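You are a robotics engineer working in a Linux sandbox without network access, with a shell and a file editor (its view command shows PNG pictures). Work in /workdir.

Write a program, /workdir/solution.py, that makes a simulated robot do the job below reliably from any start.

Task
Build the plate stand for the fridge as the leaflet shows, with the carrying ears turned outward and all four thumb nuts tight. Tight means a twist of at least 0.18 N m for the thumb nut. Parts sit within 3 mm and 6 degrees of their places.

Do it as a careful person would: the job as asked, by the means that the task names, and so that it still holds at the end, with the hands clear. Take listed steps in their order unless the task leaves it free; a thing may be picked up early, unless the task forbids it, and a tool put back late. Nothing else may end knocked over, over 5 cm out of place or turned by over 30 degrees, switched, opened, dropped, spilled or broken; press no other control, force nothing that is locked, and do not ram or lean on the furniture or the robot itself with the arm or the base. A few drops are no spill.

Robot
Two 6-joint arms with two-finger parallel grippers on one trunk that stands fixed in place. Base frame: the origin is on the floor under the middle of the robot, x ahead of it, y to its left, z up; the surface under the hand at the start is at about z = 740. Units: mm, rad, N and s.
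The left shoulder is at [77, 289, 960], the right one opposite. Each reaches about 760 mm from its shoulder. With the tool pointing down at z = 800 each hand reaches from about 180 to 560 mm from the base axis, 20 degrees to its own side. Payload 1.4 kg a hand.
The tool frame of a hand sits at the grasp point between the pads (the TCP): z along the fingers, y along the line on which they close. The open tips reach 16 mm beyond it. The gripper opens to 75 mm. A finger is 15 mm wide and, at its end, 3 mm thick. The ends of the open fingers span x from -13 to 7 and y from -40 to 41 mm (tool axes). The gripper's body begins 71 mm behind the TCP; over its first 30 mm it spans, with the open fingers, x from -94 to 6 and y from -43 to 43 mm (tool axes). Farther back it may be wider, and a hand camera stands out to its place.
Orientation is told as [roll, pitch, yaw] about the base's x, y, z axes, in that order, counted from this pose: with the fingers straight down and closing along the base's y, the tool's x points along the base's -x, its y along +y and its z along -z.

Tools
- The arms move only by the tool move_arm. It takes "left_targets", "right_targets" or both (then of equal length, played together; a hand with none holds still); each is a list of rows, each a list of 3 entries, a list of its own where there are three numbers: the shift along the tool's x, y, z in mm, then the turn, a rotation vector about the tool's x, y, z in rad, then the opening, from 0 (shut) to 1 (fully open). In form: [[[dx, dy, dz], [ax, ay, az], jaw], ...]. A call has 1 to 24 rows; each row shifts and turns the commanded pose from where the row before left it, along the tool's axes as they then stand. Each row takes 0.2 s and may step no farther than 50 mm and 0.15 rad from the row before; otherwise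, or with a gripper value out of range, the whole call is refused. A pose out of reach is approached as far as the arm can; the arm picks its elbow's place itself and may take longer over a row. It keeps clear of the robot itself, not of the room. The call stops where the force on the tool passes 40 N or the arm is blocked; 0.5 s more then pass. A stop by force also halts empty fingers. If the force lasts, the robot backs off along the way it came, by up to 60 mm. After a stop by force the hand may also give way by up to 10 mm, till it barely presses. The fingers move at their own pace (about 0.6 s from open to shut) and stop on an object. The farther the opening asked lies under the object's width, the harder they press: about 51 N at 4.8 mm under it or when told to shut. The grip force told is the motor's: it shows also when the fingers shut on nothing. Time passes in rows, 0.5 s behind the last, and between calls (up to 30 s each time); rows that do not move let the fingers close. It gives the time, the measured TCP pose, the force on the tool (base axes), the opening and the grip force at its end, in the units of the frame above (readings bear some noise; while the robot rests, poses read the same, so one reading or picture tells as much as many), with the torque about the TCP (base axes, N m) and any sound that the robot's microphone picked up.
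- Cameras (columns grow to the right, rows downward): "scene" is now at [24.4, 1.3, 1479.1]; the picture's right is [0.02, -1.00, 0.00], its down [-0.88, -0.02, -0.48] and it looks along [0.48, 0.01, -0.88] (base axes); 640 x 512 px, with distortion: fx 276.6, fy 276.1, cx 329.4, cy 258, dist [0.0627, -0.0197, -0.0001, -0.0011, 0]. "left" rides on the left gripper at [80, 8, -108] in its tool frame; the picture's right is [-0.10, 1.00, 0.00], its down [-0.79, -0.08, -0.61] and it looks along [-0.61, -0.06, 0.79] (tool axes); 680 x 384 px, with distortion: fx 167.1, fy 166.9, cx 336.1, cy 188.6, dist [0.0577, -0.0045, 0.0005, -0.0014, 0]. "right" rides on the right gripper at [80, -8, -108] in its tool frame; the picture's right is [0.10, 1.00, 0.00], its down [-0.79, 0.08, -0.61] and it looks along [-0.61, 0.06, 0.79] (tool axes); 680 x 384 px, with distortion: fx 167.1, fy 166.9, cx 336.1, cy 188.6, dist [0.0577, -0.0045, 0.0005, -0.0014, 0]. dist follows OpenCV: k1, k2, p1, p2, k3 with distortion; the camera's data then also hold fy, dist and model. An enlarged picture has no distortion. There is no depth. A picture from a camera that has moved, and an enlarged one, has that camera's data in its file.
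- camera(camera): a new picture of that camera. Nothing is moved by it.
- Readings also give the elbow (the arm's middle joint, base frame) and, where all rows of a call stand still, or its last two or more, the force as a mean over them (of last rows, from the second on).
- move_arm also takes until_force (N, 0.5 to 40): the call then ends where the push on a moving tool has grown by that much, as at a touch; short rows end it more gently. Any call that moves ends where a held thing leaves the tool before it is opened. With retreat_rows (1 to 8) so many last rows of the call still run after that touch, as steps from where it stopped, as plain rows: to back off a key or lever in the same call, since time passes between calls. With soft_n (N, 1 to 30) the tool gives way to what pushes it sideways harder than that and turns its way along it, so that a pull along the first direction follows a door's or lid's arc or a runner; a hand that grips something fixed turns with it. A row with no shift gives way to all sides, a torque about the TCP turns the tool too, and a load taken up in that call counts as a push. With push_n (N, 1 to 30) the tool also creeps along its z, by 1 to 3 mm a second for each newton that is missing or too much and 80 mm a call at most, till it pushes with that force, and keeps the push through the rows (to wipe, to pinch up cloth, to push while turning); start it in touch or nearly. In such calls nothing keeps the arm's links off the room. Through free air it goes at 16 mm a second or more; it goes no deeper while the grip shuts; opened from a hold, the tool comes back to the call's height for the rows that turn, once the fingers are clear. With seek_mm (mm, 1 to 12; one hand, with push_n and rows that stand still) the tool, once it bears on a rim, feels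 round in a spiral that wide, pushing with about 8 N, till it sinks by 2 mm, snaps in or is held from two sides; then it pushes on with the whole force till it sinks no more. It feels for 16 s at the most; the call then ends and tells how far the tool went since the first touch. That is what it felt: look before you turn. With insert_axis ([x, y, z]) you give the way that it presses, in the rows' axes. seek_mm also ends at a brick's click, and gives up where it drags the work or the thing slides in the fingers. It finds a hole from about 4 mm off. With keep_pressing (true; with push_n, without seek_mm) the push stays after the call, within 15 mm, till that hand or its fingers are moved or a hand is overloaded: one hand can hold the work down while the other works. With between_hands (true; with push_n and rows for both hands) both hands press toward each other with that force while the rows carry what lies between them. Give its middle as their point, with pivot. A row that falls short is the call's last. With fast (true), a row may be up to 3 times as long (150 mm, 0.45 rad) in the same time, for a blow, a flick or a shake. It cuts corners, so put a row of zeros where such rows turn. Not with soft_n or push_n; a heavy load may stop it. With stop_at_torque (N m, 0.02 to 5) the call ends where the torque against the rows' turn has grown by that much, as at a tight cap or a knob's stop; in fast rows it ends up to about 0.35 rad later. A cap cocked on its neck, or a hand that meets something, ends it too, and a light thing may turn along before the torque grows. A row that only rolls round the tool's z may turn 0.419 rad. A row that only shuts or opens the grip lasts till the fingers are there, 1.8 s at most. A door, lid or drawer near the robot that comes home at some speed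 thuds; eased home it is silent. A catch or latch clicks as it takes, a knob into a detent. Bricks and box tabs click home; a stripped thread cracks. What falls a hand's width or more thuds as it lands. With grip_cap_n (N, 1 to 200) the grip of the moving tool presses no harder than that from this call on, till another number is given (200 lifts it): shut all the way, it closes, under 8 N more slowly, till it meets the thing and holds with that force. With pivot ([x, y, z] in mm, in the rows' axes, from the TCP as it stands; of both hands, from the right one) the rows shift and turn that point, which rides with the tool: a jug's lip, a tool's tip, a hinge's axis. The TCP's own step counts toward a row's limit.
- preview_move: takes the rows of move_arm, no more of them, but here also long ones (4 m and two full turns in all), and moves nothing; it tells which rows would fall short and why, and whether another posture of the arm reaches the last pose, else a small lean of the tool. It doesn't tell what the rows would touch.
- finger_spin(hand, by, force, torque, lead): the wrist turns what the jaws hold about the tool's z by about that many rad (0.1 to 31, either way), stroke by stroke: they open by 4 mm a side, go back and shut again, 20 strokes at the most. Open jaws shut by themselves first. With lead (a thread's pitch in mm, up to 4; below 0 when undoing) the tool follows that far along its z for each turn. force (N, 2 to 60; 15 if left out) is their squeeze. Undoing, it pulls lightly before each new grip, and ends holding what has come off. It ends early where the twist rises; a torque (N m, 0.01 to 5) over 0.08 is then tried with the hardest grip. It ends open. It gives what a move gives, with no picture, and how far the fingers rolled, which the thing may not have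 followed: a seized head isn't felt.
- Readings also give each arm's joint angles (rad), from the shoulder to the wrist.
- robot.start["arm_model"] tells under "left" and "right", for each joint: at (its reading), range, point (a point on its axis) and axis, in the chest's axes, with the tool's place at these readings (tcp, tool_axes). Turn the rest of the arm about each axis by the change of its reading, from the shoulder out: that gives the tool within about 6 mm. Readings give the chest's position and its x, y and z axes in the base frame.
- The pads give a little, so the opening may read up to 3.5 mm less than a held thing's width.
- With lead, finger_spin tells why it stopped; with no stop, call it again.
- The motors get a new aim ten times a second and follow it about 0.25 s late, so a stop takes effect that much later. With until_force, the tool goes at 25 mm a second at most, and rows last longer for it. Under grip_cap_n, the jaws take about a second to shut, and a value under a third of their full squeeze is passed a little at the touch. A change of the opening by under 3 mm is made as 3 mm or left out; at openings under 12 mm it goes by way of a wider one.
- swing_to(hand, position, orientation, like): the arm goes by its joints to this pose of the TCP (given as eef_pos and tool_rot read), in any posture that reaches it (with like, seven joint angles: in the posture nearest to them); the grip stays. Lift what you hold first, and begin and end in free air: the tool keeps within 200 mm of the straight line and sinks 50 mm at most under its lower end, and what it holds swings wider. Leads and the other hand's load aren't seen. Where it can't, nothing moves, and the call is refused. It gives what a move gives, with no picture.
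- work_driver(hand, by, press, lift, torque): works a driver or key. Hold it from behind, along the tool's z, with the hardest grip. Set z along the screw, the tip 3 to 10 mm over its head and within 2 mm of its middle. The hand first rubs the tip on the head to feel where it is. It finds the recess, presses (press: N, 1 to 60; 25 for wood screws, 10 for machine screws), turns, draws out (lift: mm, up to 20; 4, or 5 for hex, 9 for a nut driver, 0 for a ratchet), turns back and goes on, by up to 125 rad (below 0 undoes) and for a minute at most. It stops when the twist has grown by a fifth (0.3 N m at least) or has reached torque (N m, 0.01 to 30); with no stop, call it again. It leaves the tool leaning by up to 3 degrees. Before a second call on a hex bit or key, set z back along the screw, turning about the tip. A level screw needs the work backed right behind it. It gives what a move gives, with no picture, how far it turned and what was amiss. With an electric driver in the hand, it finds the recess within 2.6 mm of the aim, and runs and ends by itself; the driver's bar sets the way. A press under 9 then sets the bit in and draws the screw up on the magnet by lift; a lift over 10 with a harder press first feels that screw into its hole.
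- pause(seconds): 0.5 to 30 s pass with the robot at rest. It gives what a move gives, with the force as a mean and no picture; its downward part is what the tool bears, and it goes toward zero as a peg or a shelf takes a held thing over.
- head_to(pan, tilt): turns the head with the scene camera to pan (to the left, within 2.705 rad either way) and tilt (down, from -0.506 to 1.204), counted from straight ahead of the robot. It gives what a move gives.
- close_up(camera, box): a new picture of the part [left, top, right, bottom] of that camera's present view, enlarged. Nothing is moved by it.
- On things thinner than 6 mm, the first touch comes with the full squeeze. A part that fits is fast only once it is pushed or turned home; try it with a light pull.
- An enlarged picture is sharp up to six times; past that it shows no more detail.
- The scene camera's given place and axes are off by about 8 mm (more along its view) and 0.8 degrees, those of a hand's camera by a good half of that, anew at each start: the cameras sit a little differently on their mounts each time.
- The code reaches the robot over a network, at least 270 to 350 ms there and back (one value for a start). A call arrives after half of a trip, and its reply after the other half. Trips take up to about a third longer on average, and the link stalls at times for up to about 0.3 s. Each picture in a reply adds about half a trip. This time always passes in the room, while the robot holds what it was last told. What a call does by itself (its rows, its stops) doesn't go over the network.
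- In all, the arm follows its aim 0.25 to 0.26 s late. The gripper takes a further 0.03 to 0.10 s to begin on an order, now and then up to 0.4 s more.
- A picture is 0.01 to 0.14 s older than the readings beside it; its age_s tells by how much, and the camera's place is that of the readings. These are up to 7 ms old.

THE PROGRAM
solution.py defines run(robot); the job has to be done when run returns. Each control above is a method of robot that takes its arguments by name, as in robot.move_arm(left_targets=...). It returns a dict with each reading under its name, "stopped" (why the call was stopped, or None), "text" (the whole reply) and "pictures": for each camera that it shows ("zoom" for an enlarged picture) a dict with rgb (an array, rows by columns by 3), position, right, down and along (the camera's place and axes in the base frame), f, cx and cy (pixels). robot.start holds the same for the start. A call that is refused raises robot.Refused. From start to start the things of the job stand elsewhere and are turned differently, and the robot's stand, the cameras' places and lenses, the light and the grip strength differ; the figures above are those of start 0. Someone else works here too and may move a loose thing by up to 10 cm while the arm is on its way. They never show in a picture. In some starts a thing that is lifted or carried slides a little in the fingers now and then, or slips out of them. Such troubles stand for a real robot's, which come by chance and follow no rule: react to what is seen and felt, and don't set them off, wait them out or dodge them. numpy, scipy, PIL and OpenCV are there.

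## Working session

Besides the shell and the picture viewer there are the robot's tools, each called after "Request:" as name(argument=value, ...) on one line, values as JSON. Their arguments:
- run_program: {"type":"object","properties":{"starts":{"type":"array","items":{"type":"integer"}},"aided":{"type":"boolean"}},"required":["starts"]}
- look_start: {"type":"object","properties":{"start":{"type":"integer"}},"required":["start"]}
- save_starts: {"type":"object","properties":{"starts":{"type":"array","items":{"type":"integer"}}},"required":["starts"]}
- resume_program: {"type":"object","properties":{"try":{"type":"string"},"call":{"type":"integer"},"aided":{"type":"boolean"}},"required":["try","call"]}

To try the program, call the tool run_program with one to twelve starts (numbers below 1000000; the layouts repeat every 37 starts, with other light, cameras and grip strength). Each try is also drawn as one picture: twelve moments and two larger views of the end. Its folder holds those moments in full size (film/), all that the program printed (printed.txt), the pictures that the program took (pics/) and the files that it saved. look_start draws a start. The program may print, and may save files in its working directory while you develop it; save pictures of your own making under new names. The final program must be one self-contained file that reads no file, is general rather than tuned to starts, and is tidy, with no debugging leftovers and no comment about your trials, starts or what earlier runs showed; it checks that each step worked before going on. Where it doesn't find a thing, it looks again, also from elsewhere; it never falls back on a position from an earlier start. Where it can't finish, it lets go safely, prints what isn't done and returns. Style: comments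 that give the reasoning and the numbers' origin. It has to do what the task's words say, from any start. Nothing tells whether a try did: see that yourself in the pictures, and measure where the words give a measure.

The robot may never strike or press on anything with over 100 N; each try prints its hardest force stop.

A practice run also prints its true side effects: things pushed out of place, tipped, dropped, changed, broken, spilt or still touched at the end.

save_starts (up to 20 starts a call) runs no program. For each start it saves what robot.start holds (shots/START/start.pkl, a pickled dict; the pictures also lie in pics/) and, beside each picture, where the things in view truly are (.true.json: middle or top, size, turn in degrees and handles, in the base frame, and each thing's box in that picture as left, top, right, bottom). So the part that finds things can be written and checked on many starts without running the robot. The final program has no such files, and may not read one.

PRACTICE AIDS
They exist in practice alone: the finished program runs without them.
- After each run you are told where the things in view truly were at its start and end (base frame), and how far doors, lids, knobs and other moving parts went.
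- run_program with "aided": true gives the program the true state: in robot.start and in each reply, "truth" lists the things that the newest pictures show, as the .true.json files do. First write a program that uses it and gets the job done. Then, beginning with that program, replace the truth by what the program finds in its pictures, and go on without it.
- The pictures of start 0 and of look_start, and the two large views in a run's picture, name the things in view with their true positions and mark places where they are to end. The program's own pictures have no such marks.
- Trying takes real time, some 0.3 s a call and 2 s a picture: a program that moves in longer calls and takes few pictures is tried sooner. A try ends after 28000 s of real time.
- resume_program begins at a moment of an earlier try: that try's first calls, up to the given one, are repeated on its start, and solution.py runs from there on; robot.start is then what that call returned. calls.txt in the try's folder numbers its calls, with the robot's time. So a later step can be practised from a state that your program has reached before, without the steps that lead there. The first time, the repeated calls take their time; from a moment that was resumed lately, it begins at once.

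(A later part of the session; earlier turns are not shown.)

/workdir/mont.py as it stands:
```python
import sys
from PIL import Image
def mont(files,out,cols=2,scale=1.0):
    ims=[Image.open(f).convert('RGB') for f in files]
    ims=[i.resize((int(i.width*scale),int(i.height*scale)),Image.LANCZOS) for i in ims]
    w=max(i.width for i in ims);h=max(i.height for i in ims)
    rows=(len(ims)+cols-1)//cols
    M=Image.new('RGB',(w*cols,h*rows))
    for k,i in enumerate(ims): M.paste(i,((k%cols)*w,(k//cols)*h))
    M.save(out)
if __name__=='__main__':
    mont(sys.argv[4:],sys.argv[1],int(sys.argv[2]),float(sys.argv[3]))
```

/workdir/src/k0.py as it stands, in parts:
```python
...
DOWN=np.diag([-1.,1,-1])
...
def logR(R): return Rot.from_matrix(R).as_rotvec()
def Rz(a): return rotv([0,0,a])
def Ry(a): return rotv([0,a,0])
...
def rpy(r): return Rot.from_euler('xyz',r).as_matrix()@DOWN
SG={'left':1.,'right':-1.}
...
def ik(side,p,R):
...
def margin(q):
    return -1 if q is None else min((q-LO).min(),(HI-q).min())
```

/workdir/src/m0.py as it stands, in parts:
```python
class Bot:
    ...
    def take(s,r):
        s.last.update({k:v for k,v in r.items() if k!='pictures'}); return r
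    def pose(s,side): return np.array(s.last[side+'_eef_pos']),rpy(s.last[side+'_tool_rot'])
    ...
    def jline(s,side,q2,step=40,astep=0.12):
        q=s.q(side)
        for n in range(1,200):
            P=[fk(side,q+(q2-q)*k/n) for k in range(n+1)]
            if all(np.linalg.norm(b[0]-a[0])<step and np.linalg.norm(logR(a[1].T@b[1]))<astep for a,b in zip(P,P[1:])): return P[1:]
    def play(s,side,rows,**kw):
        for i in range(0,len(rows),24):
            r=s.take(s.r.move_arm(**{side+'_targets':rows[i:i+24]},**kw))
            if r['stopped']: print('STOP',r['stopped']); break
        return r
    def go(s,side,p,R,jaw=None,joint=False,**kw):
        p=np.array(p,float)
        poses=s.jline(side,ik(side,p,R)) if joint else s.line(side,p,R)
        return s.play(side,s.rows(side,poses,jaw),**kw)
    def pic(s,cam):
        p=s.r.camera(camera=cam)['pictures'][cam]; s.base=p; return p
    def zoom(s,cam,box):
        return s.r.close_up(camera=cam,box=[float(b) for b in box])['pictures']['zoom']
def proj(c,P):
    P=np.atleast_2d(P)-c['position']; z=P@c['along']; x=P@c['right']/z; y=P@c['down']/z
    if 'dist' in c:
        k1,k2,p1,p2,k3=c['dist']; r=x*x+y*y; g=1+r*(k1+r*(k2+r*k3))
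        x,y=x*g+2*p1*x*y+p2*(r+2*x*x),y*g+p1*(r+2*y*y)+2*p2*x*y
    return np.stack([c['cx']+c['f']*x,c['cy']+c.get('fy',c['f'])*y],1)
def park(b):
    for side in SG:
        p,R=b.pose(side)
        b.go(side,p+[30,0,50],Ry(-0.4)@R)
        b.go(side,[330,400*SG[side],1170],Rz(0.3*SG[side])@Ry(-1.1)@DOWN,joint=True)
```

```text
766.2 26.38042902946472
765.8 29.63399577140808
[{'name': 'plate stand base', 'centre': [490.0, -63.0, 836.0], 'size': [270.0, 150.0, 192.0], 'yaw': 167.0, 'tilt': 0, 'foot_top_z': [740.0, 932.0]}, {'name': 'plate ring', 'centre': [347.0, -505.0, 754.0], 'size': [120.0, 120.0, 14.0], 'yaw': -31.0, 'tilt': 7, 'foot_top_z': [737.0, 770.0]}, {'name': 'plate bar', 'centre': [439.0, 233.0, 762.0], 'size': [270.0, 24.0, 12.0], 'yaw': -95.0, 'tilt': 0, 'foot_top_z': [756.0, 768.0]}, {'name': 'plate bar', 'centre': [493.0, 228.0, 762.0], 'size': [270.0, 24.0, 12.0], 'yaw': -95.0, 'tilt': 0, 'foot_top_z': [756.0, 768.0]}, {'name': 'plate bar', 'centre': [547.0, 223.0, 762.0], 'size': [270.0, 24.0, 12.0], 'yaw': -95.0, 'tilt': 0, 'foot_top_z': [756.0, 768.0]}, {'name': 'plate bar', 'centre': [600.0, 218.0, 762.0], 'size': [270.0, 24.0, 12.0], 'yaw': -95.0, 'tilt': 0, 'foot_top_z': [756.0, 768.0]}, {'name': 'carrying ear', 'centre': [360.0, 313.0, 764.0], 'size': [114.0, 44.0, 16.0], 'yaw': -95.0, 'tilt': 0, 'foot_top_z': [756.0, 772.0]}, {'name': 'carrying ear', 'centre': [348.0, 156.0, 764.0], 'size': [114.0, 44.0, 16.0], 'yaw': 113.0, 'tilt': 0, 'foot_top_z': [756.0, 772.0]}, {'name': 'short sleeve', 'centre': [647.0, -325.0, 769.0], 'size': [18.0, 18.0, 58.0], 'yaw': -124.0, 'tilt': 0, 'foot_top_z': [740.0, 798.0]}, {'name': 'long sleeve', 'centre': [585.0, -299.0, 787.0], 'size': [18.0, 18.0, 78.0], 'yaw': -90.0, 'tilt': 0, 'foot_top_z': [748.0, 826.0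]}, {'name': 'short sleeve', 'centre': [551.0, -320.0, 777.0], 'size': [18.0, 18.0, 58.0], 'yaw': 166.0, 'tilt': 0, 'foot_top_z': [748.0, 806.0]}, {'name': 'long sleeve', 'centre': [585.0, -353.0, 787.0], 'size': [18.0, 18.0, 78.0], 'yaw': -90.0, 'tilt': 0, 'foot_top_z': [748.0, 826.0]}, {'name': 'short sleeve', 'centre': [525.0, -407.0, 777.0], 'size': [18.0, 18.0, 58.0], 'yaw': -90.0, 'tilt': 0, 'foot_top_z': [748.0, 806.0]}, {'name': 'long sleeve', 'centre': [585.0, -407.0, 787.0], 'size': [18.0, 18.0, 78.0], 'yaw': -90.0, 'tilt': 0, 'foot_top_z': [748.0, 826.0]}, {'name': 'short sleeve', 'centre': [705.0, -420.0, 769.0], 'size': [18.0, 18.0, 58.0], 'yaw': -72.0, 'tilt': 0, 'foot_top_z': [740.0, 798.0]}, {'name': 'long sleeve', 'centre': [585.0, -461.0, 787.0], 'size': [18.0, 18.0, 78.0], 'yaw': -90.0, 'tilt': 0, 'foot_top_z': [748.0, 826.0]}]

start 8: the program ran to its end; ended at 12 s after 9 calls; force stops 0; side effects: none; picture: runs/004_start8/film.png
truly, at the start (base frame, mm): plate stand base middle [409.0, 44.0, 836.0], turned 3.0 degrees; plate ring middle [290.0, -317.0, 755.0], turned 165.0 degrees; plate bar middle [374.0, 376.0, 762.0], turned -81.0 degrees; plate bar middle [427.0, 384.0, 762.0], turned -81.0 degrees; plate bar middle [481.0, 393.0, 762.0], turned -81.0 degrees; plate bar middle [534.0, 402.0, 762.0], turned -81.0 degrees; carrying ear middle [288.0, 444.0, 764.0], turned -71.0 degrees; carrying ear middle [308.0, 244.0, 761.0], turned 156.0 degrees; short sleeve middle [525.0, -108.0, 769.0], turned -128.0 degrees; long sleeve middle [520.0, -155.0, 787.0], turned -87.0 degrees; short sleeve middle [494.0, -71.0, 769.0], turned 91.0 degrees; long sleeve middle [522.0, -209.0, 787.0], turned -87.0 degrees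; short sleeve middle [631.0, -257.0, 769.0], turned 164.0 degrees; long sleeve middle [525.0, -263.0, 787.0], turned -87.0 degrees; short sleeve middle [611.0, -296.0, 769.0], turned -102.0 degrees; long sleeve middle [527.0, -317.0, 787.0], turned -87.0 degrees
truly, at the end (base frame, mm): plate stand base middle [409.0, 44.0, 836.0], turned 3.0 degrees; plate ring middle [290.0, -317.0, 755.0], turned 165.0 degrees; plate bar middle [374.0, 376.0, 762.0], turned -81.0 degrees; plate bar middle [427.0, 384.0, 762.0], turned -81.0 degrees; plate bar middle [481.0, 393.0, 762.0], turned -81.0 degrees; plate bar middle [534.0, 402.0, 762.0], turned -81.0 degrees; carrying ear middle [288.0, 444.0, 764.0], turned -71.0 degrees; carrying ear middle [308.0, 244.0, 761.0], turned 156.0 degrees; short sleeve middle [525.0, -108.0, 769.0], turned -128.0 degrees; long sleeve middle [520.0, -155.0, 787.0], turned -87.0 degrees; short sleeve middle [494.0, -71.0, 769.0], turned 91.0 degrees; long sleeve middle [522.0, -209.0, 787.0], turned -87.0 degrees; short sleeve middle [631.0, -257.0, 769.0], turned 164.0 degrees; long sleeve middle [525.0, -263.0, 787.0], turned -87.0 degrees; short sleeve middle [611.0, -296.0, 769.0], turned -102.0 degrees; long sleeve middle [527.0, -317.0, 787.0], turned -87.0 degrees
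.0, 0.1, 959.9]
chest axes: [[1.0, 0.0, 0.0], [0.0, 1.0, 0.0], [0.0, 0.0, 1.0]]
head pan, tilt: [0.0, 1.028] [] 13.114119291305542
15.809911012649536
765.9 18.863303422927856
765.6 21.22577714920044
765.6 23.67375898361206
[{'name': 'plate stand base', 'centre': [409.0, 44.0, 836.0], 'size': [270.0, 150.0, 192.0], 'yaw': 3.0, 'tilt': 0, 'foot_top_z': [740.0, 932.0]}, {'name': 'plate ring', 'centre': [290.0, -317.0, 755.0], 'size': [120.0, 120.0, 14.0], 'yaw': 165.0, 'tilt': 0, 'foot_top_z': [748.0, 762.0]}, {'name': 'plate bar', 'centre': [374.0, 376.0, 762.0], 'size': [270.0, 24.0, 12.0], 'yaw': -81.0, 'tilt': 0, 'foot_top_z': [756.0, 768.0]}, {'name': 'plate bar', 'centre': [427.0, 384.0, 762.0], 'size': [270.0, 24.0, 12.0], 'yaw': -81.0, 'tilt': 0, 'foot_top_z': [756.0, 768.0]}, {'name': 'plate bar', 'centre': [481.0, 393.0, 762.0], 'size': [270.0, 24.0, 12.0], 'yaw': -81.0, 'tilt': 0, 'foot_top_z': [756.0, 768.0]}, {'name': 'plate bar', 'centre': [534.0, 402.0, 762.0], 'size': [270.0, 24.0, 12.0], 'yaw': -81.0, 'tilt': 0, 'foot_top_z': [756.0, 768.0]}, {'name': 'carrying ear', 'centre': [288.0, 444.0, 764.0], 'size': [114.0, 44.0, 16.0], 'yaw': -71.0, 'tilt': 0, 'foot_top_z': [756.0, 772.0]}, {'name': 'carrying ear', 'centre': [308.0, 244.0, 761.0], 'size': [114.0, 44.0, 16.0], 'yaw': 156.0, 'tilt': 13, 'foot_top_z': [741.0, 780.0]}, {'name': 'short sleeve', 'centre': [525.0, -108.0, 769.0], 'size': [18.0, 18.0, 58.0], 'yaw': -128.0, 'tilt': 0, 'foot_top_z': [740.0, 798.0]}, {'name': 'long sleeve', 'centre': [520.0, -155.0, 787.0], 'size': [18.0, 18.0, 78.0], 'yaw': -87.0, 'tilt': 0, 'foot_top_z': [748.0, 826.0]}, {'name': 'short sleeve', 'centre': [494.0, -71.0, 769.0], 'size': [18.0, 18.0, 58.0], 'yaw': 91.0, 'tilt': 0, 'foot_top_z': [740.0, 798.0]}, {'name': 'long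 sleeve', 'centre': [522.0, -209.0, 787.0], 'size': [18.0, 18.0, 78.0], 'yaw': -87.0, 'tilt': 0, 'foot_top_z': [748.0, 826.0]}, {'name': 'short sleeve', 'centre': [631.0, -257.0, 769.0], 'size': [18.0, 18.0, 58.0], 'yaw': 164.0, 'tilt': 0, 'foot_top_z': [740.0, 798.0]}, {'name': 'long sleeve', 'centre': [525.0, -263.0, 787.0], 'size': [18.0, 18.0, 78.0], 'yaw': -87.0, 'tilt': 0, 'foot_top_z': [748.0, 826.0]}, {'name': 'short sleeve', 'centre': [611.0, -296.0, 769.0], 'size': [18.0, 18.0, 58.0], 'yaw': -102.0, 'tilt': 0, 'foot_top_z': [740.0, 798.0]}, {'name': 'long sleeve', 'centre': [527.0, -317.0, 787.0], 'size': [18.0, 18.0, 78.0], 'yaw': -87.0, 'tilt': 0, 'foot_top_z': [748.0, 826.0]}]

start 9: the program ran to its end; ended at 12 s after 9 calls; force stops 0; side effects: none; picture: runs/004_start9/film.png
truly, at the start (base frame, mm): plate stand base middle [410.0, -39.0, 836.0], turned -88.0 degrees; plate ring middle [245.0, -275.0, 755.0], turned 19.0 degrees; plate bar middle [329.0, 291.0, 762.0], turned -85.0 degrees; plate bar middle [382.0, 296.0, 762.0], turned -85.0 degrees; plate bar middle [436.0, 301.0, 762.0], turned -85.0 degrees; plate bar middle [490.0, 306.0, 762.0], turned -85.0 degrees; carrying ear middle [216.0, 367.0, 764.0], turned 144.0 degrees; carrying ear middle [259.0, 140.0, 755.0], turned 4.0 degrees; short sleeve middle [437.0, -296.0, 777.0], turned -9.0 degrees; long sleeve middle [485.0, -249.0, 787.0], turned -90.0 degrees; short sleeve middle [619.0, -267.0, 769.0], turned 172.0 degrees; long sleeve middle [485.0, -303.0, 787.0], turned -90.0 degrees; short sleeve middle [662.0, -344.0, 769.0], turned 149.0 degrees; long sleeve middle [485.0, -357.0, 787.0], turned -90.0 degrees; short sleeve middle [564.0,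 -385.0, 769.0], turned -140.0 degrees; long sleeve middle [485.0, -411.0, 787.0], turned -90.0 degrees
truly, at the end (base frame, mm): plate stand base middle [410.0, -39.0, 836.0], turned -88.0 degrees; plate ring middle [245.0, -275.0, 755.0], turned 19.0 degrees; plate bar middle [329.0, 291.0, 762.0], turned -85.0 degrees; plate bar middle [382.0, 296.0, 762.0], turned -85.0 degrees; plate bar middle [436.0, 301.0, 762.0], turned -85.0 degrees; plate bar middle [490.0, 306.0, 762.0], turned -85.0 degrees; carrying ear middle [216.0, 367.0, 764.0], turned 144.0 degrees; carrying ear middle [259.0, 140.0, 755.0], turned 4.0 degrees; short sleeve middle [437.0, -296.0, 777.0], turned -9.0 degrees; long sleeve middle [485.0, -249.0, 787.0], turned -90.0 degrees; short sleeve middle [619.0, -267.0, 769.0], turned 172.0 degrees; long sleeve middle [485.0, -303.0, 787.0], turned -90.0 degrees; short sleeve middle [662.0, -344.0, 769.0], turned 149.0 degrees; long sleeve middle [485.0, -357.0, 787.0], turned -90.0 degrees; short sleeve middle [564.0, -385.0, 769.0], turned -140.0 degrees; long sleeve middle [485.0, -411.0, 787.0], turned -90.0 degrees
0.0, 0.2, 959.9]
chest axes: [[1.0, 0.0, 0.0], [0.0, 1.0, 0.0], [0.0, 0.0, 1.0]]
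head pan, tilt: [0.0, 1.031] [] 17.34652328491211
20.851660013198853
766.4 24.038857221603394
766.2 27.230942964553833
766.2 30.1294686794281
[{'name': 'plate stand base', 'centre': [410.0, -39.0, 836.0], 'size': [270.0, 150.0, 192.0], 'yaw': -88.0, 'tilt': 0, 'foot_top_z': [740.0, 932.0]}, {'name': 'plate ring', 'centre': [245.0, -275.0, 755.0], 'size': [120.0, 120.0, 14.0], 'yaw': 19.0, 'tilt': 0, 'foot_top_z': [748.0, 762.0]}, {'name': 'plate bar', 'centre': [329.0, 291.0, 762.0], 'size': [270.0, 24.0, 12.0], 'yaw': -85.0, 'tilt': 0, 'foot_top_z': [756.0, 768.0]}, {'name': 'plate bar', 'centre': [382.0, 296.0, 762.0], 'size': [270.0, 24.0, 12.0], 'yaw': -85.0, 'tilt': 0, 'foot_top_z': [756.0, 768.0]}, {'name': 'plate bar', 'centre': [436.0, 301.0, 762.0], 'size': [270.0, 24.0, 12.0], 'yaw': -85.0, 'tilt': 0, 'foot_top_z': [756.0, 768.0]}, {'name': 'plate bar', 'centre': [490.0, 306.0, 762.0], 'size': [270.0, 24.0, 12.0], 'yaw': -85.0, 'tilt': 0, 'foot_top_z': [756.0, 768.0]}, {'name': 'carrying ear', 'centre': [216.0, 367.0, 764.0], 'size': [114.0, 44.0, 16.0], 'yaw': 144.0, 'tilt': 0, 'foot_top_z': [756.0, 772.0]}, {'name': 'carrying ear', 'centre': [259.0, 140.0, 755.0], 'size': [114.0, 44.0, 16.0], 'yaw': 4.0, 'tilt': 18, 'foot_top_z': [740.0, 769.0]}, {'name': 'short sleeve', 'centre': [437.0, -296.0, 777.0], 'size': [18.0, 18.0, 58.0], 'yaw': -9.0, 'tilt': 0, 'foot_top_z': [748.0, 806.0]}, {'name': 'long sleeve', 'centre': [485.0, -249.0, 787.0], 'size': [18.0, 18.0, 78.0], 'yaw': -90.0, 'tilt': 0, 'foot_top_z': [748.0, 826.0]}, {'name': 'short sleeve', 'centre': [619.0, -267.0, 769.0], 'size': [18.0, 18.0, 58.0], 'yaw': 172.0, 'tilt': 0, 'foot_top_z': [740.0, 798.0]}, {'name': 'long sleeve', 'centre': [485.0, -303.0, 787.0], 'size': [18.0, 18.0, 78.0], 'yaw': -90.0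, 'tilt': 0, 'foot_top_z': [748.0, 826.0]}, {'name': 'short sleeve', 'centre': [662.0, -344.0, 769.0], 'size': [18.0, 18.0, 58.0], 'yaw': 149.0, 'tilt': 0, 'foot_top_z': [740.0, 798.0]}, {'name': 'long sleeve', 'centre': [485.0, -357.0, 787.0], 'size': [18.0, 18.0, 78.0], 'yaw': -90.0, 'tilt': 0, 'foot_top_z': [748.0, 826.0]}, {'name': 'short sleeve', 'centre': [564.0, -385.0, 769.0], 'size': [18.0, 18.0, 58.0], 'yaw': -140.0, 'tilt': 0, 'foot_top_z': [740.0, 798.0]}, {'name': 'long sleeve', 'centre': [485.0, -411.0, 787.0], 'size': [18.0, 18.0, 78.0], 'yaw': -90.0, 'tilt': 0, 'foot_top_z': [748.0, 826.0]}]
```

```bash
cd /workdir; ls runs; cat runs/*_start1/printed.txt
```

```text
002_start1
003_start0
004_start0
004_start1
004_start2
004_start3
004_start4
004_start5
004_start6
004_start7
004_start8
004_start9
/workdir/runs/004_start1 True
time: 8.8
left_eef_pos: [328.1, 402.1, 1168.7]
left_tool_rot: [-0.07, -1.103, 0.379]
left_contact_force: [0.5, -0.6, 1.1]
left_wrist_torque: [0.0, 0.03, 0.04]
left_opening: 75.0
left_gripper_force: 0.0
left_joint angles: [-0.424, -0.564, 0.0, 1.817, 0.787, 1.459, -0.021]
left_elbow: [-50.1, 250.1, 1183.0]
right_eef_pos: [324.8, -399.6, 1167.5]
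right_tool_rot: [0.009, -1.101, -0.314]
right_contact_force: [1.5, 1.3, 1.0]
right_wrist_torque: [0.0, 0.03, -0.01]
right_opening: 75.0
right_gripper_force: 0.0
right_joint angles: [-0.408, -0.578, 0.0, 1.826, 0.794, 1.477, -0.044]
right_elbow: [-54.0, -251.1, 1180.9]
right joints allow a turn about the tool's z of: [2.094, -2.094]
chest position: [-0.2, 0.0, 960.2]
chest axes: [[1.0, 0.0, 0.0], [0.0, 1.0, 0.0], [0.0, 0.0, 1.0]]
head pan, tilt: [-0.01, 1.004] 15.229100942611694
time: 10.2
left_eef_pos: [328.0, 402.1, 1168.7]
left_tool_rot: [-0.07, -1.103, 0.379]
left_contact_force: [0.6, 0.4, 0.3]
left_wrist_torque: [-0.02, 0.01, 0.04]
left_opening: 75.0
left_gripper_force: 0.1
left_joint angles: [-0.424, -0.564, 0.0, 1.817, 0.787, 1.459, -0.021]
left_elbow: [-50.1, 250.1, 1183.0]
right_eef_pos: [324.9, -399.6, 1167.5]
right_tool_rot: [0.009, -1.101, -0.314]
right_contact_force: [0.8, 0.7, 1.5]
right_wrist_torque: [0.01, 0.06, -0.05]
right_opening: 75.0
right_gripper_force: 0.1
right_joint angles: [-0.408, -0.578, 0.0, 1.827, 0.794, 1.477, -0.044]
right_elbow: [-54.0, -251.1, 1180.9]
chest position: [-0.2, 0.0, 960.2]
chest axes: [[1.0, 0.0, 0.0], [0.0, 1.0, 0.0], [0.0, 0.0, 1.0]]
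head pan, tilt: [0.0, 1.031] [] 16.997335195541382
20.330455541610718
765.8 23.39987826347351
766.6 26.618462324142456
766.2 29.617428302764893
[{'name': 'plate stand base', 'centre': [445.0, -89.0, 836.0], 'size': [270.0, 150.0, 192.0], 'yaw': -165.0, 'tilt': 0, 'foot_top_z': [740.0, 932.0]}, {'name': 'plate ring', 'centre': [355.0, -400.0, 755.0], 'size': [120.0, 120.0, 14.0], 'yaw': -90.0, 'tilt': 0, 'foot_top_z': [748.0, 762.0]}, {'name': 'plate bar', 'centre': [435.0, 251.0, 762.0], 'size': [270.0, 24.0, 12.0], 'yaw': -87.0, 'tilt': 0, 'foot_top_z': [756.0, 768.0]}, {'name': 'plate bar', 'centre': [489.0, 254.0, 762.0], 'size': [270.0, 24.0, 12.0], 'yaw': -87.0, 'tilt': 0, 'foot_top_z': [756.0, 768.0]}, {'name': 'plate bar', 'centre': [542.0, 256.0, 762.0], 'size': [270.0, 24.0, 12.0], 'yaw': -87.0, 'tilt': 0, 'foot_top_z': [756.0, 768.0]}, {'name': 'plate bar', 'centre': [596.0, 258.0, 762.0], 'size': [270.0, 24.0, 12.0], 'yaw': -87.0, 'tilt': 0, 'foot_top_z': [756.0, 768.0]}, {'name': 'carrying ear', 'centre': [345.0, 320.0, 764.0], 'size': [114.0, 44.0, 16.0], 'yaw': -88.0, 'tilt': 0, 'foot_top_z': [756.0, 772.0]}, {'name': 'carrying ear', 'centre': [349.0, 113.0, 759.0], 'size': [114.0, 44.0, 16.0], 'yaw': 132.0, 'tilt': 11, 'foot_top_z': [740.0, 777.0]}, {'name': 'short sleeve', 'centre': [679.0, -357.0, 769.0], 'size': [18.0, 18.0, 58.0], 'yaw': 36.0, 'tilt': 0, 'foot_top_z': [740.0, 798.0]}, {'name': 'long sleeve', 'centre': [585.0, -299.0, 787.0], 'size': [18.0, 18.0, 78.0], 'yaw': -90.0, 'tilt': 0, 'foot_top_z': [748.0, 826.0]}, {'name': 'short sleeve', 'centre': [669.0, -271.0, 769.0], 'size': [18.0, 18.0, 58.0], 'yaw': -123.0, 'tilt': 0, 'foot_top_z': [740.0, 798.0]}, {'name': 'long sleeve', 'centre': [585.0, -353.0, 787.0], 'size': [18.0, 18.0, 78.0], 'yaw':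 -90.0, 'tilt': 0, 'foot_top_z': [748.0, 826.0]}, {'name': 'short sleeve', 'centre': [636.0, -379.0, 769.0], 'size': [18.0, 18.0, 58.0], 'yaw': -162.0, 'tilt': 0, 'foot_top_z': [740.0, 798.0]}, {'name': 'long sleeve', 'centre': [585.0, -407.0, 787.0], 'size': [18.0, 18.0, 78.0], 'yaw': -90.0, 'tilt': 0, 'foot_top_z': [748.0, 826.0]}, {'name': 'short sleeve', 'centre': [532.0, -441.0, 777.0], 'size': [18.0, 18.0, 58.0], 'yaw': -174.0, 'tilt': 0, 'foot_top_z': [748.0, 806.0]}, {'name': 'long sleeve', 'centre': [585.0, -461.0, 787.0], 'size': [18.0, 18.0, 78.0], 'yaw': -90.0, 'tilt': 0, 'foot_top_z': [748.0, 826.0]}]
```

```bash
cd /workdir; for d in runs/004_*; do echo $d $(stat -c '%w %y' $d/solution.py | cut -c12-19,47-55) $(stat -c '%y' $d/printed.txt | cut -c12-19) $(stat -c '%y' $d/film.png | cut -c12-19) $(stat -c '%w' $d | cut -c12-19); done; pip list 2>/dev/null | head -30; which gcc g++ cc; ls runs/004_start1/pics
python3 mont.py tmp/a.png 3 0.8 $(for i in 1 2 3 4; do ls runs/004_start$i/pics/*zoom.png; done)
```

```text
runs/004_start0 08:45:55 08:45:55 08:46:28 00:00:00 08:45:55
runs/004_start1 08:47:19 08:47:19 08:47:50 00:00:00 08:47:19
runs/004_start2 08:47:09 08:47:09 08:47:39 00:00:00 08:47:09
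runs/004_start3 08:47:19 08:47:19 08:47:50 00:00:00 08:47:19
runs/004_start4 08:48:23 08:48:23 08:48:48 00:00:00 08:48:23
runs/004_start5 08:45:55 08:45:55 08:46:28 00:00:00 08:45:55
runs/004_start6 08:45:57 08:45:57 08:46:28 00:00:00 08:45:57
runs/004_start7 08:45:54 08:45:54 08:46:26 00:00:00 08:45:54
runs/004_start8 08:48:26 08:48:26 08:48:52 00:00:00 08:48:26
runs/004_start9 08:47:18 08:47:18 08:47:50 00:00:00 08:47:18
000_left.json
000_left.png
000_right.json
000_right.png
000_scene.json
000_scene.png
007_scene.json
007_scene.png
008_zoom.json
008_zoom.png
009_zoom.json
009_zoom.png
010_zoom.json
010_zoom.pngwhich: no gcc in (/usr/local/sbin:/usr/local/bin:/usr/sbin:/usr/bin:/sbin:/bin)
which: no g++ in (/usr/local/sbin:/usr/local/bin:/usr/sbin:/usr/bin:/sbin:/bin)
which: no cc in (/usr/local/sbin:/usr/local/bin:/usr/sbin:/usr/bin:/sbin:/bin)
```

View /workdir/tmp/a.png

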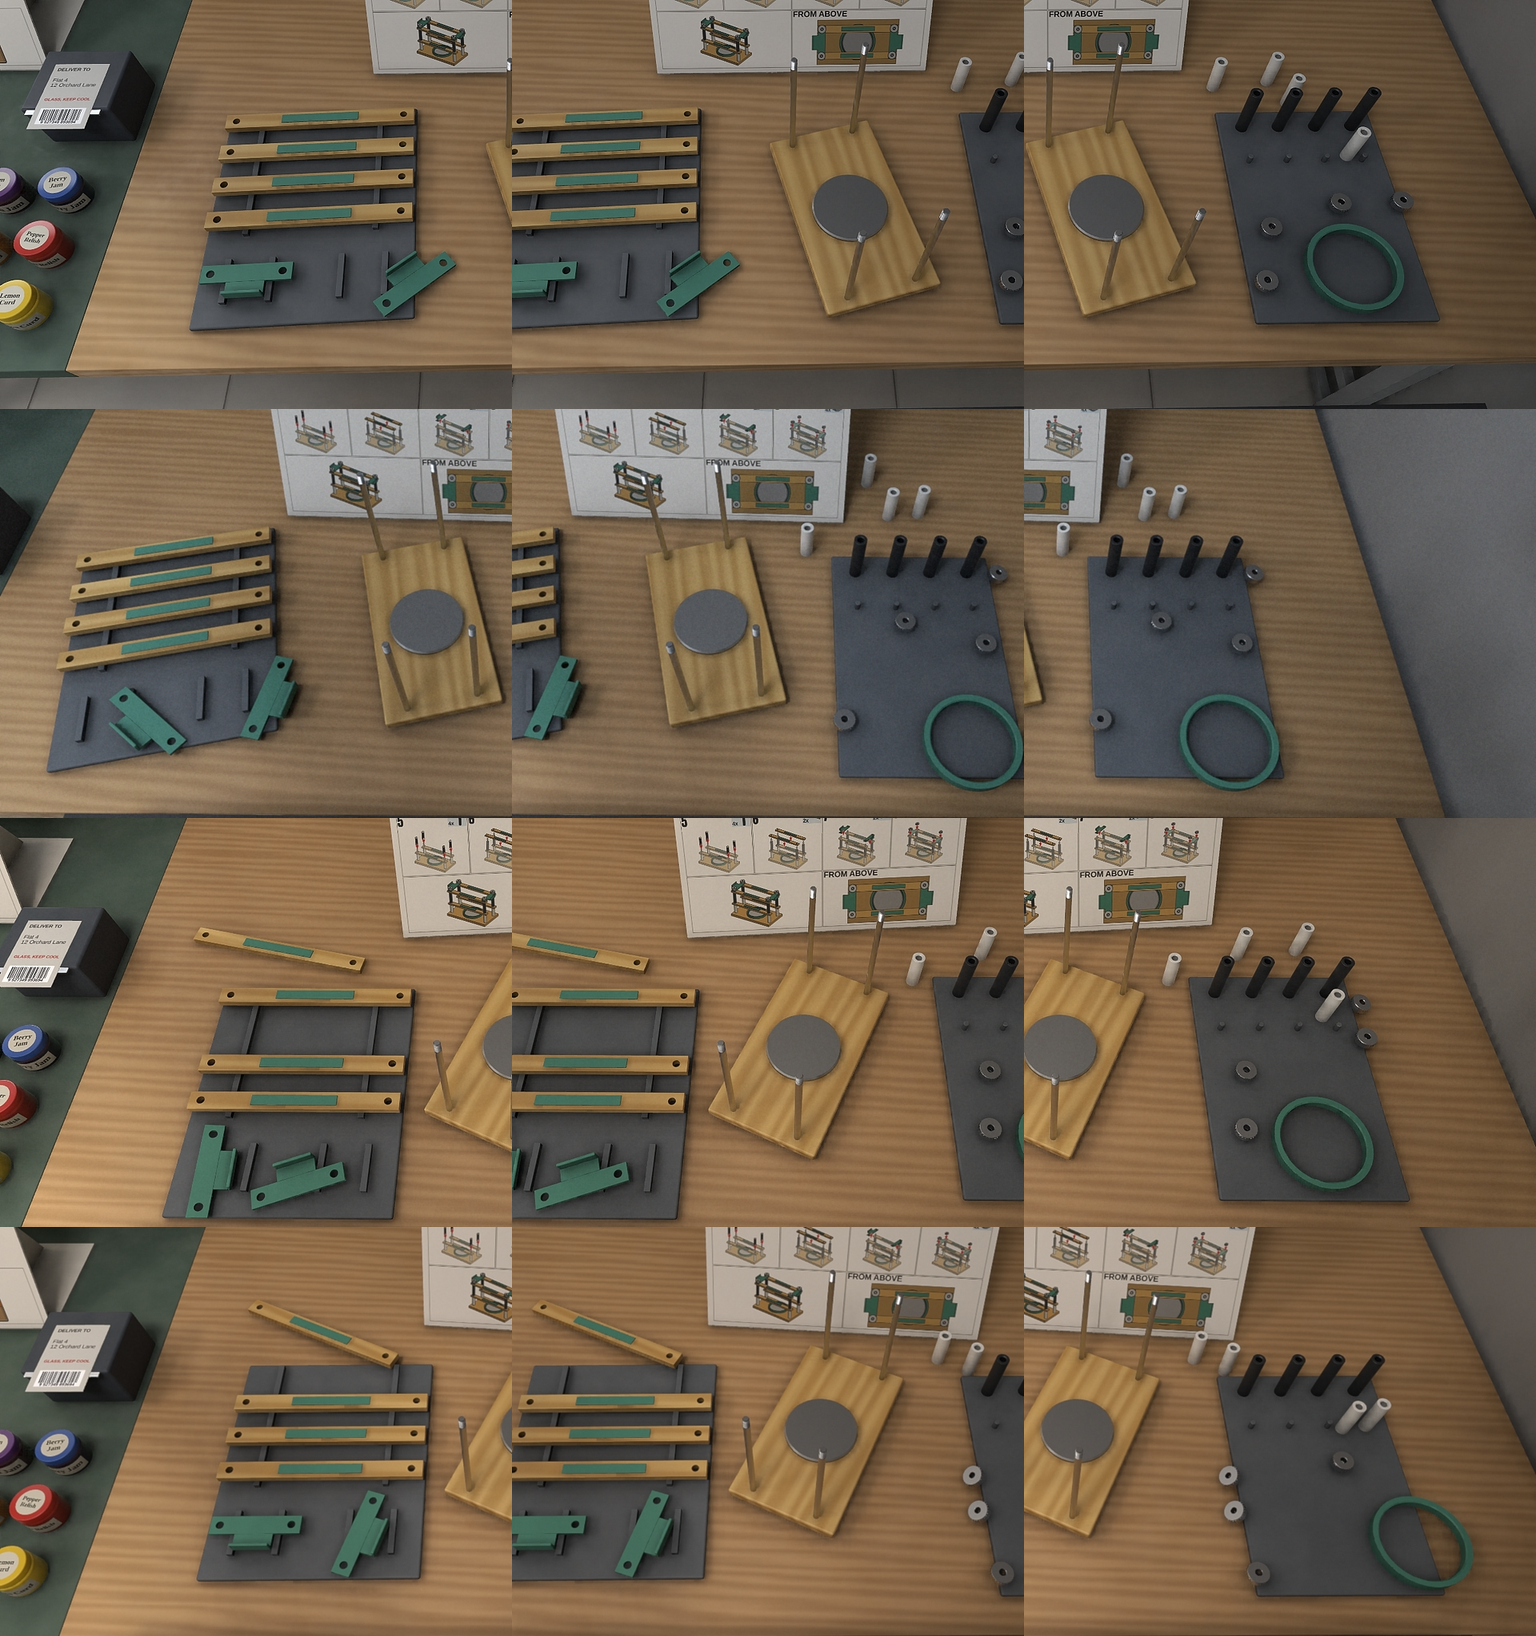

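```bash
cd /workdir; cat >> src/m0.py <<'EOF'
def camtool(start,side):
    c=start['pictures'][side]; p=np.array(start[side+'_eef_pos']);R=rpy(start[side+'_tool_rot'])
    return {**{k:c[k] for k in('f','fy','cx','cy','dist')},'position':R.T@(c['position']-p),**{k:R.T@c[k] for k in('right','down','along')}}
def camat(ct,p,R):
    return {**ct,'position':p+R@ct['position'],**{k:R@ct[k] for k in('right','down','along')}}
def boxfor(c,P,size,pad=6):
    u=proj(c,P); lo=np.maximum(u.min(0)-pad,0); hi=np.minimum(u.max(0)+pad,size)
    return [lo[0],lo[1],hi[0],hi[1]]
EOF
cat > src/e_cal.py <<'EOF'
def run(robot):
    b=Bot(robot); rng=np.random.default_rng(1); log=[]
    base=[t for t in robot.start['truth'] if t['name']=='plate stand base'][0]
    C=np.array(base['centre'][:2]+[740.]); Rb=Rz(np.radians(base['yaw']))
    P=np.array([C+Rb@[sx*135,sy*75,0] for sx in(1,-1) for sy in(1,-1)]+[C+Rb@[sx*123,sy*45,195] for sx in(1,-1) for sy in(1,-1)])
    park(b); b.take(robot.head_to(pan=0.0,tilt=1.03)); c=b.pic('scene')
    log.append(('scene',dict(b.last),b.zoom('scene',boxfor(c,P,[640,512]))))
    for side in SG:
        ct=camtool(robot.start,side); n=0
        while n<18:
            p=np.array([rng.uniform(220,520),rng.uniform(-150,330)*SG[side]+C[1],rng.uniform(985,1060)])
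            az=np.arctan2(p[1]-300*SG[side],p[0]-60)
            R=Rz(az+rng.uniform(-.6,.6))@Ry(-rng.uniform(0,.8))@Rz(rng.uniform(-1.8,1.8))@DOWN
            q=ik(side,p,R)
            if margin(q)<0.08: continue
            cc=camat(ct,p,R)
            if cc['position'][2]<985: continue
            if ((P-cc['position'])@cc['along']).min()<60: continue
            u=proj(cc,P)
            if (u[:,0].min()<40 or u[:,0].max()>640 or u[:,1].min()<10 or u[:,1].max()>240): continue
            path=b.jline(side,q)
            if min(min(a[2],(a+B@[90,0,-108])[2]) for a,B in path)<975: continue
            b.go(side,p,R,joint=True,jaw=[1,1,0.0][n%3]); n+=1
            cc=camat(ct,*b.pose(side))
            log.append((side,dict(b.last),b.zoom(side,boxfor(cc,P,[680,384],20)),p,R))
        # small steps
        p=C*[1,1,0]+[-110,SG[side]*100,1000]; R=Rz(-.3*SG[side])@Ry(-.3)@DOWN
        b.go(side,p,R,joint=True,jaw=1); p0,R1=b.pose(side)
        print(side,'aim',p,'got',p0)
        for ax in range(3):
            for k,d in enumerate([1]*6+[-1]*12+[1]*6):
                v=np.zeros(3);v[ax]=d
                b.play(side,[[list(R.T@v),[0,0,0],1]]); p1,R2=b.pose(side)
                print(ax,d,(p1-p0).round(1),np.degrees(logR(R2@R1.T)).round(2),b.last[side+'_contact_force'])
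                if k in(5,17,23) or (ax==0 and k==0):
                    cc=camat(ct,*b.pose(side)); log.append((side+'step',dict(b.last),b.zoom(side,boxfor(cc,P,[680,384],20)),p,R))
        for j in (1,.5,.24,0):
            b.play(side,[[[0,0,0],[0,0,0],j]])
            log.append((side+'jaw',dict(b.last),b.zoom(side,[236,135,436,248])))
            if j in(1,.24): log.append((side+'full',dict(b.last),b.pic(side)))
        b.go(side,[330,400*SG[side],1170],Rz(0.3*SG[side])@Ry(-1.1)@DOWN,joint=True,jaw=1)
    pickle.dump(log,open('log.pkl','wb'))
    print('#'*1500)
EOF
cat src/k0.py src/m0.py src/e_cal.py > solution.py
```

```text
(no output)
```

Request:
run_program(starts=[0,9,37], aided=true)

```text
start 0: the program ran to its end; ended at 337 s after 268 calls; force stops 0; side effects: none; picture: runs/005_start0/film.png
truly, at the start (base frame, mm): plate stand base middle [407.0, -39.0, 836.0], turned -90.0 degrees; plate ring middle [320.0, -292.0, 755.0], turned -95.0 degrees; plate bar middle [404.0, 295.0, 762.0], turned -84.0 degrees; plate bar middle [458.0, 301.0, 762.0], turned -84.0 degrees; plate bar middle [512.0, 306.0, 762.0], turned -84.0 degrees; plate bar middle [635.0, 358.0, 754.0], turned 70.0 degrees; carrying ear middle [302.0, 352.0, 764.0], turned -120.0 degrees; carrying ear middle [309.0, 187.0, 764.0], turned -62.0 degrees; short sleeve middle [610.0, -200.0, 769.0], turned 52.0 degrees; long sleeve middle [535.0, -253.0, 787.0], turned -93.0 degrees; short sleeve middle [521.0, -180.0, 748.0], turned -5.0 degrees; long sleeve middle [532.0, -307.0, 787.0], turned -93.0 degrees; short sleeve middle [645.0, -364.0, 769.0], turned -12.0 degrees; long sleeve middle [529.0, -361.0, 787.0], turned -93.0 degrees; short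 sleeve middle [489.0, -418.0, 777.0], turned 34.0 degrees; long sleeve middle [526.0, -415.0, 787.0], turned -93.0 degrees
truly, at the end (base frame, mm): plate stand base middle [407.0, -39.0, 836.0], turned -90.0 degrees; plate ring middle [320.0, -292.0, 755.0], turned -95.0 degrees; plate bar middle [404.0, 295.0, 762.0], turned -84.0 degrees; plate bar middle [458.0, 301.0, 762.0], turned -84.0 degrees; plate bar middle [512.0, 306.0, 762.0], turned -84.0 degrees; plate bar middle [635.0, 358.0, 754.0], turned 70.0 degrees; carrying ear middle [302.0, 352.0, 764.0], turned -120.0 degrees; carrying ear middle [309.0, 187.0, 764.0], turned -62.0 degrees; short sleeve middle [610.0, -200.0, 769.0], turned 52.0 degrees; long sleeve middle [535.0, -253.0, 787.0], turned -93.0 degrees; short sleeve middle [521.0, -180.0, 748.0], turned -5.0 degrees; long sleeve middle [532.0, -307.0, 787.0], turned -93.0 degrees; short sleeve middle [645.0, -364.0, 769.0], turned -12.0 degrees; long sleeve middle [529.0, -361.0, 787.0], turned -93.0 degrees; short sleeve middle [489.0, -418.0, 777.0], turned 34.0 degrees; long sleeve middle [526.0, -415.0, 787.0], turned -93.0 degrees
 1.  -1.3  4.5] [-0.11  0.33  0.4 ] [-0.2, -0.7, -0.2]
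2 -1 [ 1.  -1.5  4.5] [-0.11  0.33  0.29] [-0.6, -0.2, 1.2]
2 -1 [ 0.9 -1.3  4.4] [-0.11  0.33  0.29] [1.1, -0.7, 0.6]
2 -1 [ 1.  -1.9  3.4] [-0.24  0.4   0.25] [-0.2, 0.9, 0.1]
2 -1 [ 0.6 -1.7  2.5] [-0.24  0.4   0.25] [0.8, -0.1, 0.7]
2 -1 [ 0.4 -1.6  1.1] [-0.24  0.4   0.25] [0.9, 0.2, 1.4]
2 -1 [ 0.7 -2.   0.3] [-0.26  0.46  0.25] [1.0, 0.1, 0.5]
2 -1 [ 0.2 -1.7 -1.3] [-0.26  0.46  0.25] [0.3, -0.1, 1.5]
2 -1 [ 0.4 -1.6 -2.9] [-0.26  0.46  0.25] [0.6, -1.2, 1.2]
2 -1 [ 0.7 -1.4 -2.9] [-0.14  0.44  0.29] [1.2, -1.0, 1.3]
2 -1 [ 0.4 -1.2 -4.3] [-0.26  0.46  0.25] [-0.7, -0.7, 0.4]
2 1 [ 0.3 -1.2 -4.2] [-0.26  0.46  0.25] [0.7, 0.1, -0.5]
2 1 [ 0.6 -1.6 -4.3] [-0.16  0.49  0.17] [-0.8, -1.1, -0.6]
2 1 [ 0.6 -1.5 -4.2] [-0.26  0.46  0.25] [-0.3, 0.4, 0.0]
2 1 [ 0.4 -1.5 -3.8] [-0.26  0.46  0.14] [-1.0, -0.2, -1.6]
2 1 [ 0.1 -1.5 -3.8] [-0.26  0.46  0.25] [0.0, -1.6, -1.1]
2 1 [ 0.3 -1.6 -2.4] [-0.16  0.49  0.29] [0.4, -0.1, -0.8]
################################################################################################################################################################################################################################################################################################################################################################################################################################################################################################################################################################################################################################################################################################################################################################################################################################################################################################################################################################################################################################################################################################################################################################################################################################################################################################################################################################################################################################################################################################################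############################################

start 9: the program ran to its end; ended at 327 s after 268 calls; force stops 0; side effects: none; picture: runs/005_start9/film.png
truly, at the start (base frame, mm): plate stand base middle [410.0, -39.0, 836.0], turned -88.0 degrees; plate ring middle [245.0, -275.0, 755.0], turned 19.0 degrees; plate bar middle [329.0, 291.0, 762.0], turned -85.0 degrees; plate bar middle [382.0, 296.0, 762.0], turned -85.0 degrees; plate bar middle [436.0, 301.0, 762.0], turned -85.0 degrees; plate bar middle [490.0, 306.0, 762.0], turned -85.0 degrees; carrying ear middle [216.0, 367.0, 764.0], turned 144.0 degrees; carrying ear middle [259.0, 140.0, 755.0], turned 4.0 degrees; short sleeve middle [437.0, -296.0, 777.0], turned -9.0 degrees; long sleeve middle [485.0, -249.0, 787.0], turned -90.0 degrees; short sleeve middle [619.0, -267.0, 769.0], turned 172.0 degrees; long sleeve middle [485.0, -303.0, 787.0], turned -90.0 degrees; short sleeve middle [662.0, -344.0, 769.0], turned 149.0 degrees; long sleeve middle [485.0, -357.0, 787.0], turned -90.0 degrees; short sleeve middle [564.0, -385.0, 769.0], turned -140.0 degrees; long sleeve middle [485.0, -411.0, 787.0], turned -90.0 degrees
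truly, at the end (base frame, mm): plate stand base middle [410.0, -39.0, 836.0], turned -88.0 degrees; plate ring middle [245.0, -275.0, 755.0], turned 19.0 degrees; plate bar middle [329.0, 291.0, 762.0], turned -85.0 degrees; plate bar middle [382.0, 296.0, 762.0], turned -85.0 degrees; plate bar middle [436.0, 301.0, 762.0], turned -85.0 degrees; plate bar middle [490.0, 306.0, 762.0], turned -85.0 degrees; carrying ear middle [216.0, 367.0, 764.0], turned 144.0 degrees; carrying ear middle [259.0, 140.0, 755.0], turned 4.0 degrees; short sleeve middle [437.0, -296.0, 777.0], turned -9.0 degrees; long sleeve middle [485.0, -249.0, 787.0], turned -90.0 degrees; short sleeve middle [619.0, -267.0, 769.0], turned 172.0 degrees; long sleeve middle [485.0, -303.0, 787.0], turned -90.0 degrees; short sleeve middle [662.0, -344.0, 769.0], turned 149.0 degrees; long sleeve middle [485.0, -357.0, 787.0], turned -90.0 degrees; short sleeve middle [564.0, -385.0, 769.0], turned -140.0 degrees; long sleeve middle [485.0, -411.0, 787.0], turned -90.0 degrees
 -0.5  4.6] [ 0.31 -0.62 -0.37] [-0.4, -0.6, -0.4]
2 -1 [-1.  -0.4  4.5] [ 0.31 -0.62 -0.37] [-0.1, -0.6, 0.3]
2 -1 [-1.  -0.4  4.5] [ 0.31 -0.62 -0.37] [1.1, 0.3, 0.2]
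2 -1 [-1.  -0.3  4. ] [ 0.31 -0.62 -0.37] [0.7, -0.6, 0.8]
2 -1 [-1.3 -0.3  3.6] [ 0.32 -0.62 -0.25] [1.1, 0.5, 0.2]
2 -1 [-1.7 -0.4  1.6] [ 0.18 -0.55 -0.29] [0.4, -0.2, 0.6]
2 -1 [-1.3 -0.2  1.1] [ 0.28 -0.51 -0.25] [0.9, -0.5, 1.0]
2 -1 [-1.5 -0.2  0.7] [ 0.18 -0.55 -0.4 ] [-0.4, -0.1, 0.6]
2 -1 [-1.5 -0.5 -1.9] [ 0.14 -0.44 -0.4 ] [-0.2, -0.3, 0.4]
2 -1 [-1.1 -0.2 -2.6] [ 0.24 -0.58 -0.38] [-0.2, -0.2, 0.2]
2 -1 [-1.5 -0.6 -4.2] [ 0.14 -0.44 -0.4 ] [0.7, 1.0, 0.4]
2 1 [-1.7 -0.5 -4.3] [ 0.12 -0.38 -0.29] [-0.4, 0.2, -0.4]
2 1 [-1.6 -0.5 -4.2] [ 0.12 -0.38 -0.29] [0.2, -0.3, -0.9]
2 1 [-1.6 -0.5 -4.1] [ 0.12 -0.38 -0.29] [-1.5, -0.2, -0.8]
2 1 [-1.4 -0.3 -3.7] [ 0.14 -0.44 -0.29] [-1.1, -1.7, -1.2]
2 1 [-1.4 -0.3 -3.7] [ 0.14 -0.44 -0.29] [-0.3, -0.4, -0.8]
2 1 [-1.4 -0.3 -2.3] [ 0.18 -0.55 -0.4 ] [-0.3, 0.0, -0.3]
############################################################################################################################################################################################################################################################################################################################################################################################################################################################################################################################################################################################################################################################################################################################################################################################################################################################################################################################################################################################################################################################################################################################################################################################################################################################################################################################################################################################################################################################################################################################################################

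start 37: the program ran to its end; ended at 305 s after 268 calls; force stops 0; side effects: none; picture: runs/005_start37/film.png
truly, at the start (base frame, mm): plate stand base middle [407.0, -39.0, 836.0], turned -90.0 degrees; plate ring middle [320.0, -292.0, 755.0], turned -95.0 degrees; plate bar middle [404.0, 295.0, 762.0], turned -84.0 degrees; plate bar middle [458.0, 301.0, 762.0], turned -84.0 degrees; plate bar middle [512.0, 306.0, 762.0], turned -84.0 degrees; plate bar middle [635.0, 358.0, 754.0], turned 70.0 degrees; carrying ear middle [302.0, 352.0, 764.0], turned -120.0 degrees; carrying ear middle [309.0, 187.0, 764.0], turned -62.0 degrees; short sleeve middle [610.0, -200.0, 769.0], turned 52.0 degrees; long sleeve middle [535.0, -253.0, 787.0], turned -93.0 degrees; short sleeve middle [521.0, -180.0, 748.0], turned -5.0 degrees; long sleeve middle [532.0, -307.0, 787.0], turned -93.0 degrees; short sleeve middle [645.0, -364.0, 769.0], turned -12.0 degrees; long sleeve middle [529.0, -361.0, 787.0], turned -93.0 degrees; short sleeve middle [489.0, -418.0, 777.0], turned 34.0 degrees; long sleeve middle [526.0, -415.0, 787.0], turned -93.0 degrees
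truly, at the end (base frame, mm): plate stand base middle [407.0, -39.0, 836.0], turned -90.0 degrees; plate ring middle [320.0, -292.0, 755.0], turned -95.0 degrees; plate bar middle [404.0, 295.0, 762.0], turned -84.0 degrees; plate bar middle [458.0, 301.0, 762.0], turned -84.0 degrees; plate bar middle [512.0, 306.0, 762.0], turned -84.0 degrees; plate bar middle [635.0, 358.0, 754.0], turned 70.0 degrees; carrying ear middle [302.0, 352.0, 764.0], turned -120.0 degrees; carrying ear middle [309.0, 187.0, 764.0], turned -62.0 degrees; short sleeve middle [610.0, -200.0, 769.0], turned 52.0 degrees; long sleeve middle [535.0, -253.0, 787.0], turned -93.0 degrees; short sleeve middle [521.0, -180.0, 748.0], turned -5.0 degrees; long sleeve middle [532.0, -307.0, 787.0], turned -93.0 degrees; short sleeve middle [645.0, -364.0, 769.0], turned -12.0 degrees; long sleeve middle [529.0, -361.0, 787.0], turned -93.0 degrees; short sleeve middle [489.0, -418.0, 777.0], turned 34.0 degrees; long sleeve middle [526.0, -415.0, 787.0], turned -93.0 degrees
 -1 [ 2.1 -1.1  4.7] [-0.19  0.24  0.25] [1.0, -1.3, -0.7]
2 -1 [ 2.1 -1.1  4.7] [-0.19  0.24  0.25] [-0.1, -0.3, -0.3]
2 -1 [ 2.1 -1.1  4.7] [-0.19  0.24  0.25] [0.0, -0.1, 0.1]
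2 -1 [ 2.2 -0.9  4.7] [-0.19  0.24  0.25] [0.0, -1.0, 0.4]
2 -1 [ 2.  -0.8  4. ] [-0.09  0.27  0.29] [0.2, 0.3, 0.9]
2 -1 [ 2.7 -1.1  3.7] [-0.07  0.22  0.17] [1.5, 1.8, 1.0]
2 -1 [ 1.7 -1.1  1.6] [-0.23  0.35  0.31] [-0.6, -0.7, 0.6]
2 -1 [ 2.3 -1.4  0.9] [-0.21  0.29  0.14] [1.0, 1.4, 0.1]
2 -1 [ 2.1 -1.2 -1.1] [-0.21  0.29  0.14] [-0.2, 0.6, 0.9]
2 -1 [ 2.  -1.2 -1.1] [-0.21  0.29  0.14] [-0.2, 0.5, 0.6]
2 -1 [ 2.1 -1.2 -3. ] [-0.21  0.29  0.14] [0.4, 1.0, 1.9]
2 1 [ 2.  -1.1 -3. ] [-0.21  0.29  0.14] [0.5, 0.3, 0.6]
2 1 [ 1.9 -1.  -3. ] [-0.23  0.35  0.25] [0.2, 0.0, 1.0]
2 1 [ 1.9 -1.  -3. ] [-0.23  0.35  0.25] [-0.5, 0.7, 0.7]
2 1 [ 1.6 -1.2 -2.9] [-0.26  0.46  0.25] [-0.3, 0.0, -0.4]
2 1 [ 1.6 -1.2 -2.8] [-0.26  0.46  0.25] [-0.1, -0.4, -0.9]
2 1 [ 1.8 -1.3 -1.8] [-0.26  0.46  0.14] [-0.1, -0.2, -2.1]
############################################################################################################################################################################################################################################################################################################################################################################################################################################################################################################################################################################################################################################################################################################################################################################################################################################################################################################################################################################################################################################################################################################################################################################################################################################################################################################################################################################################################################################################################################################################################################
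```

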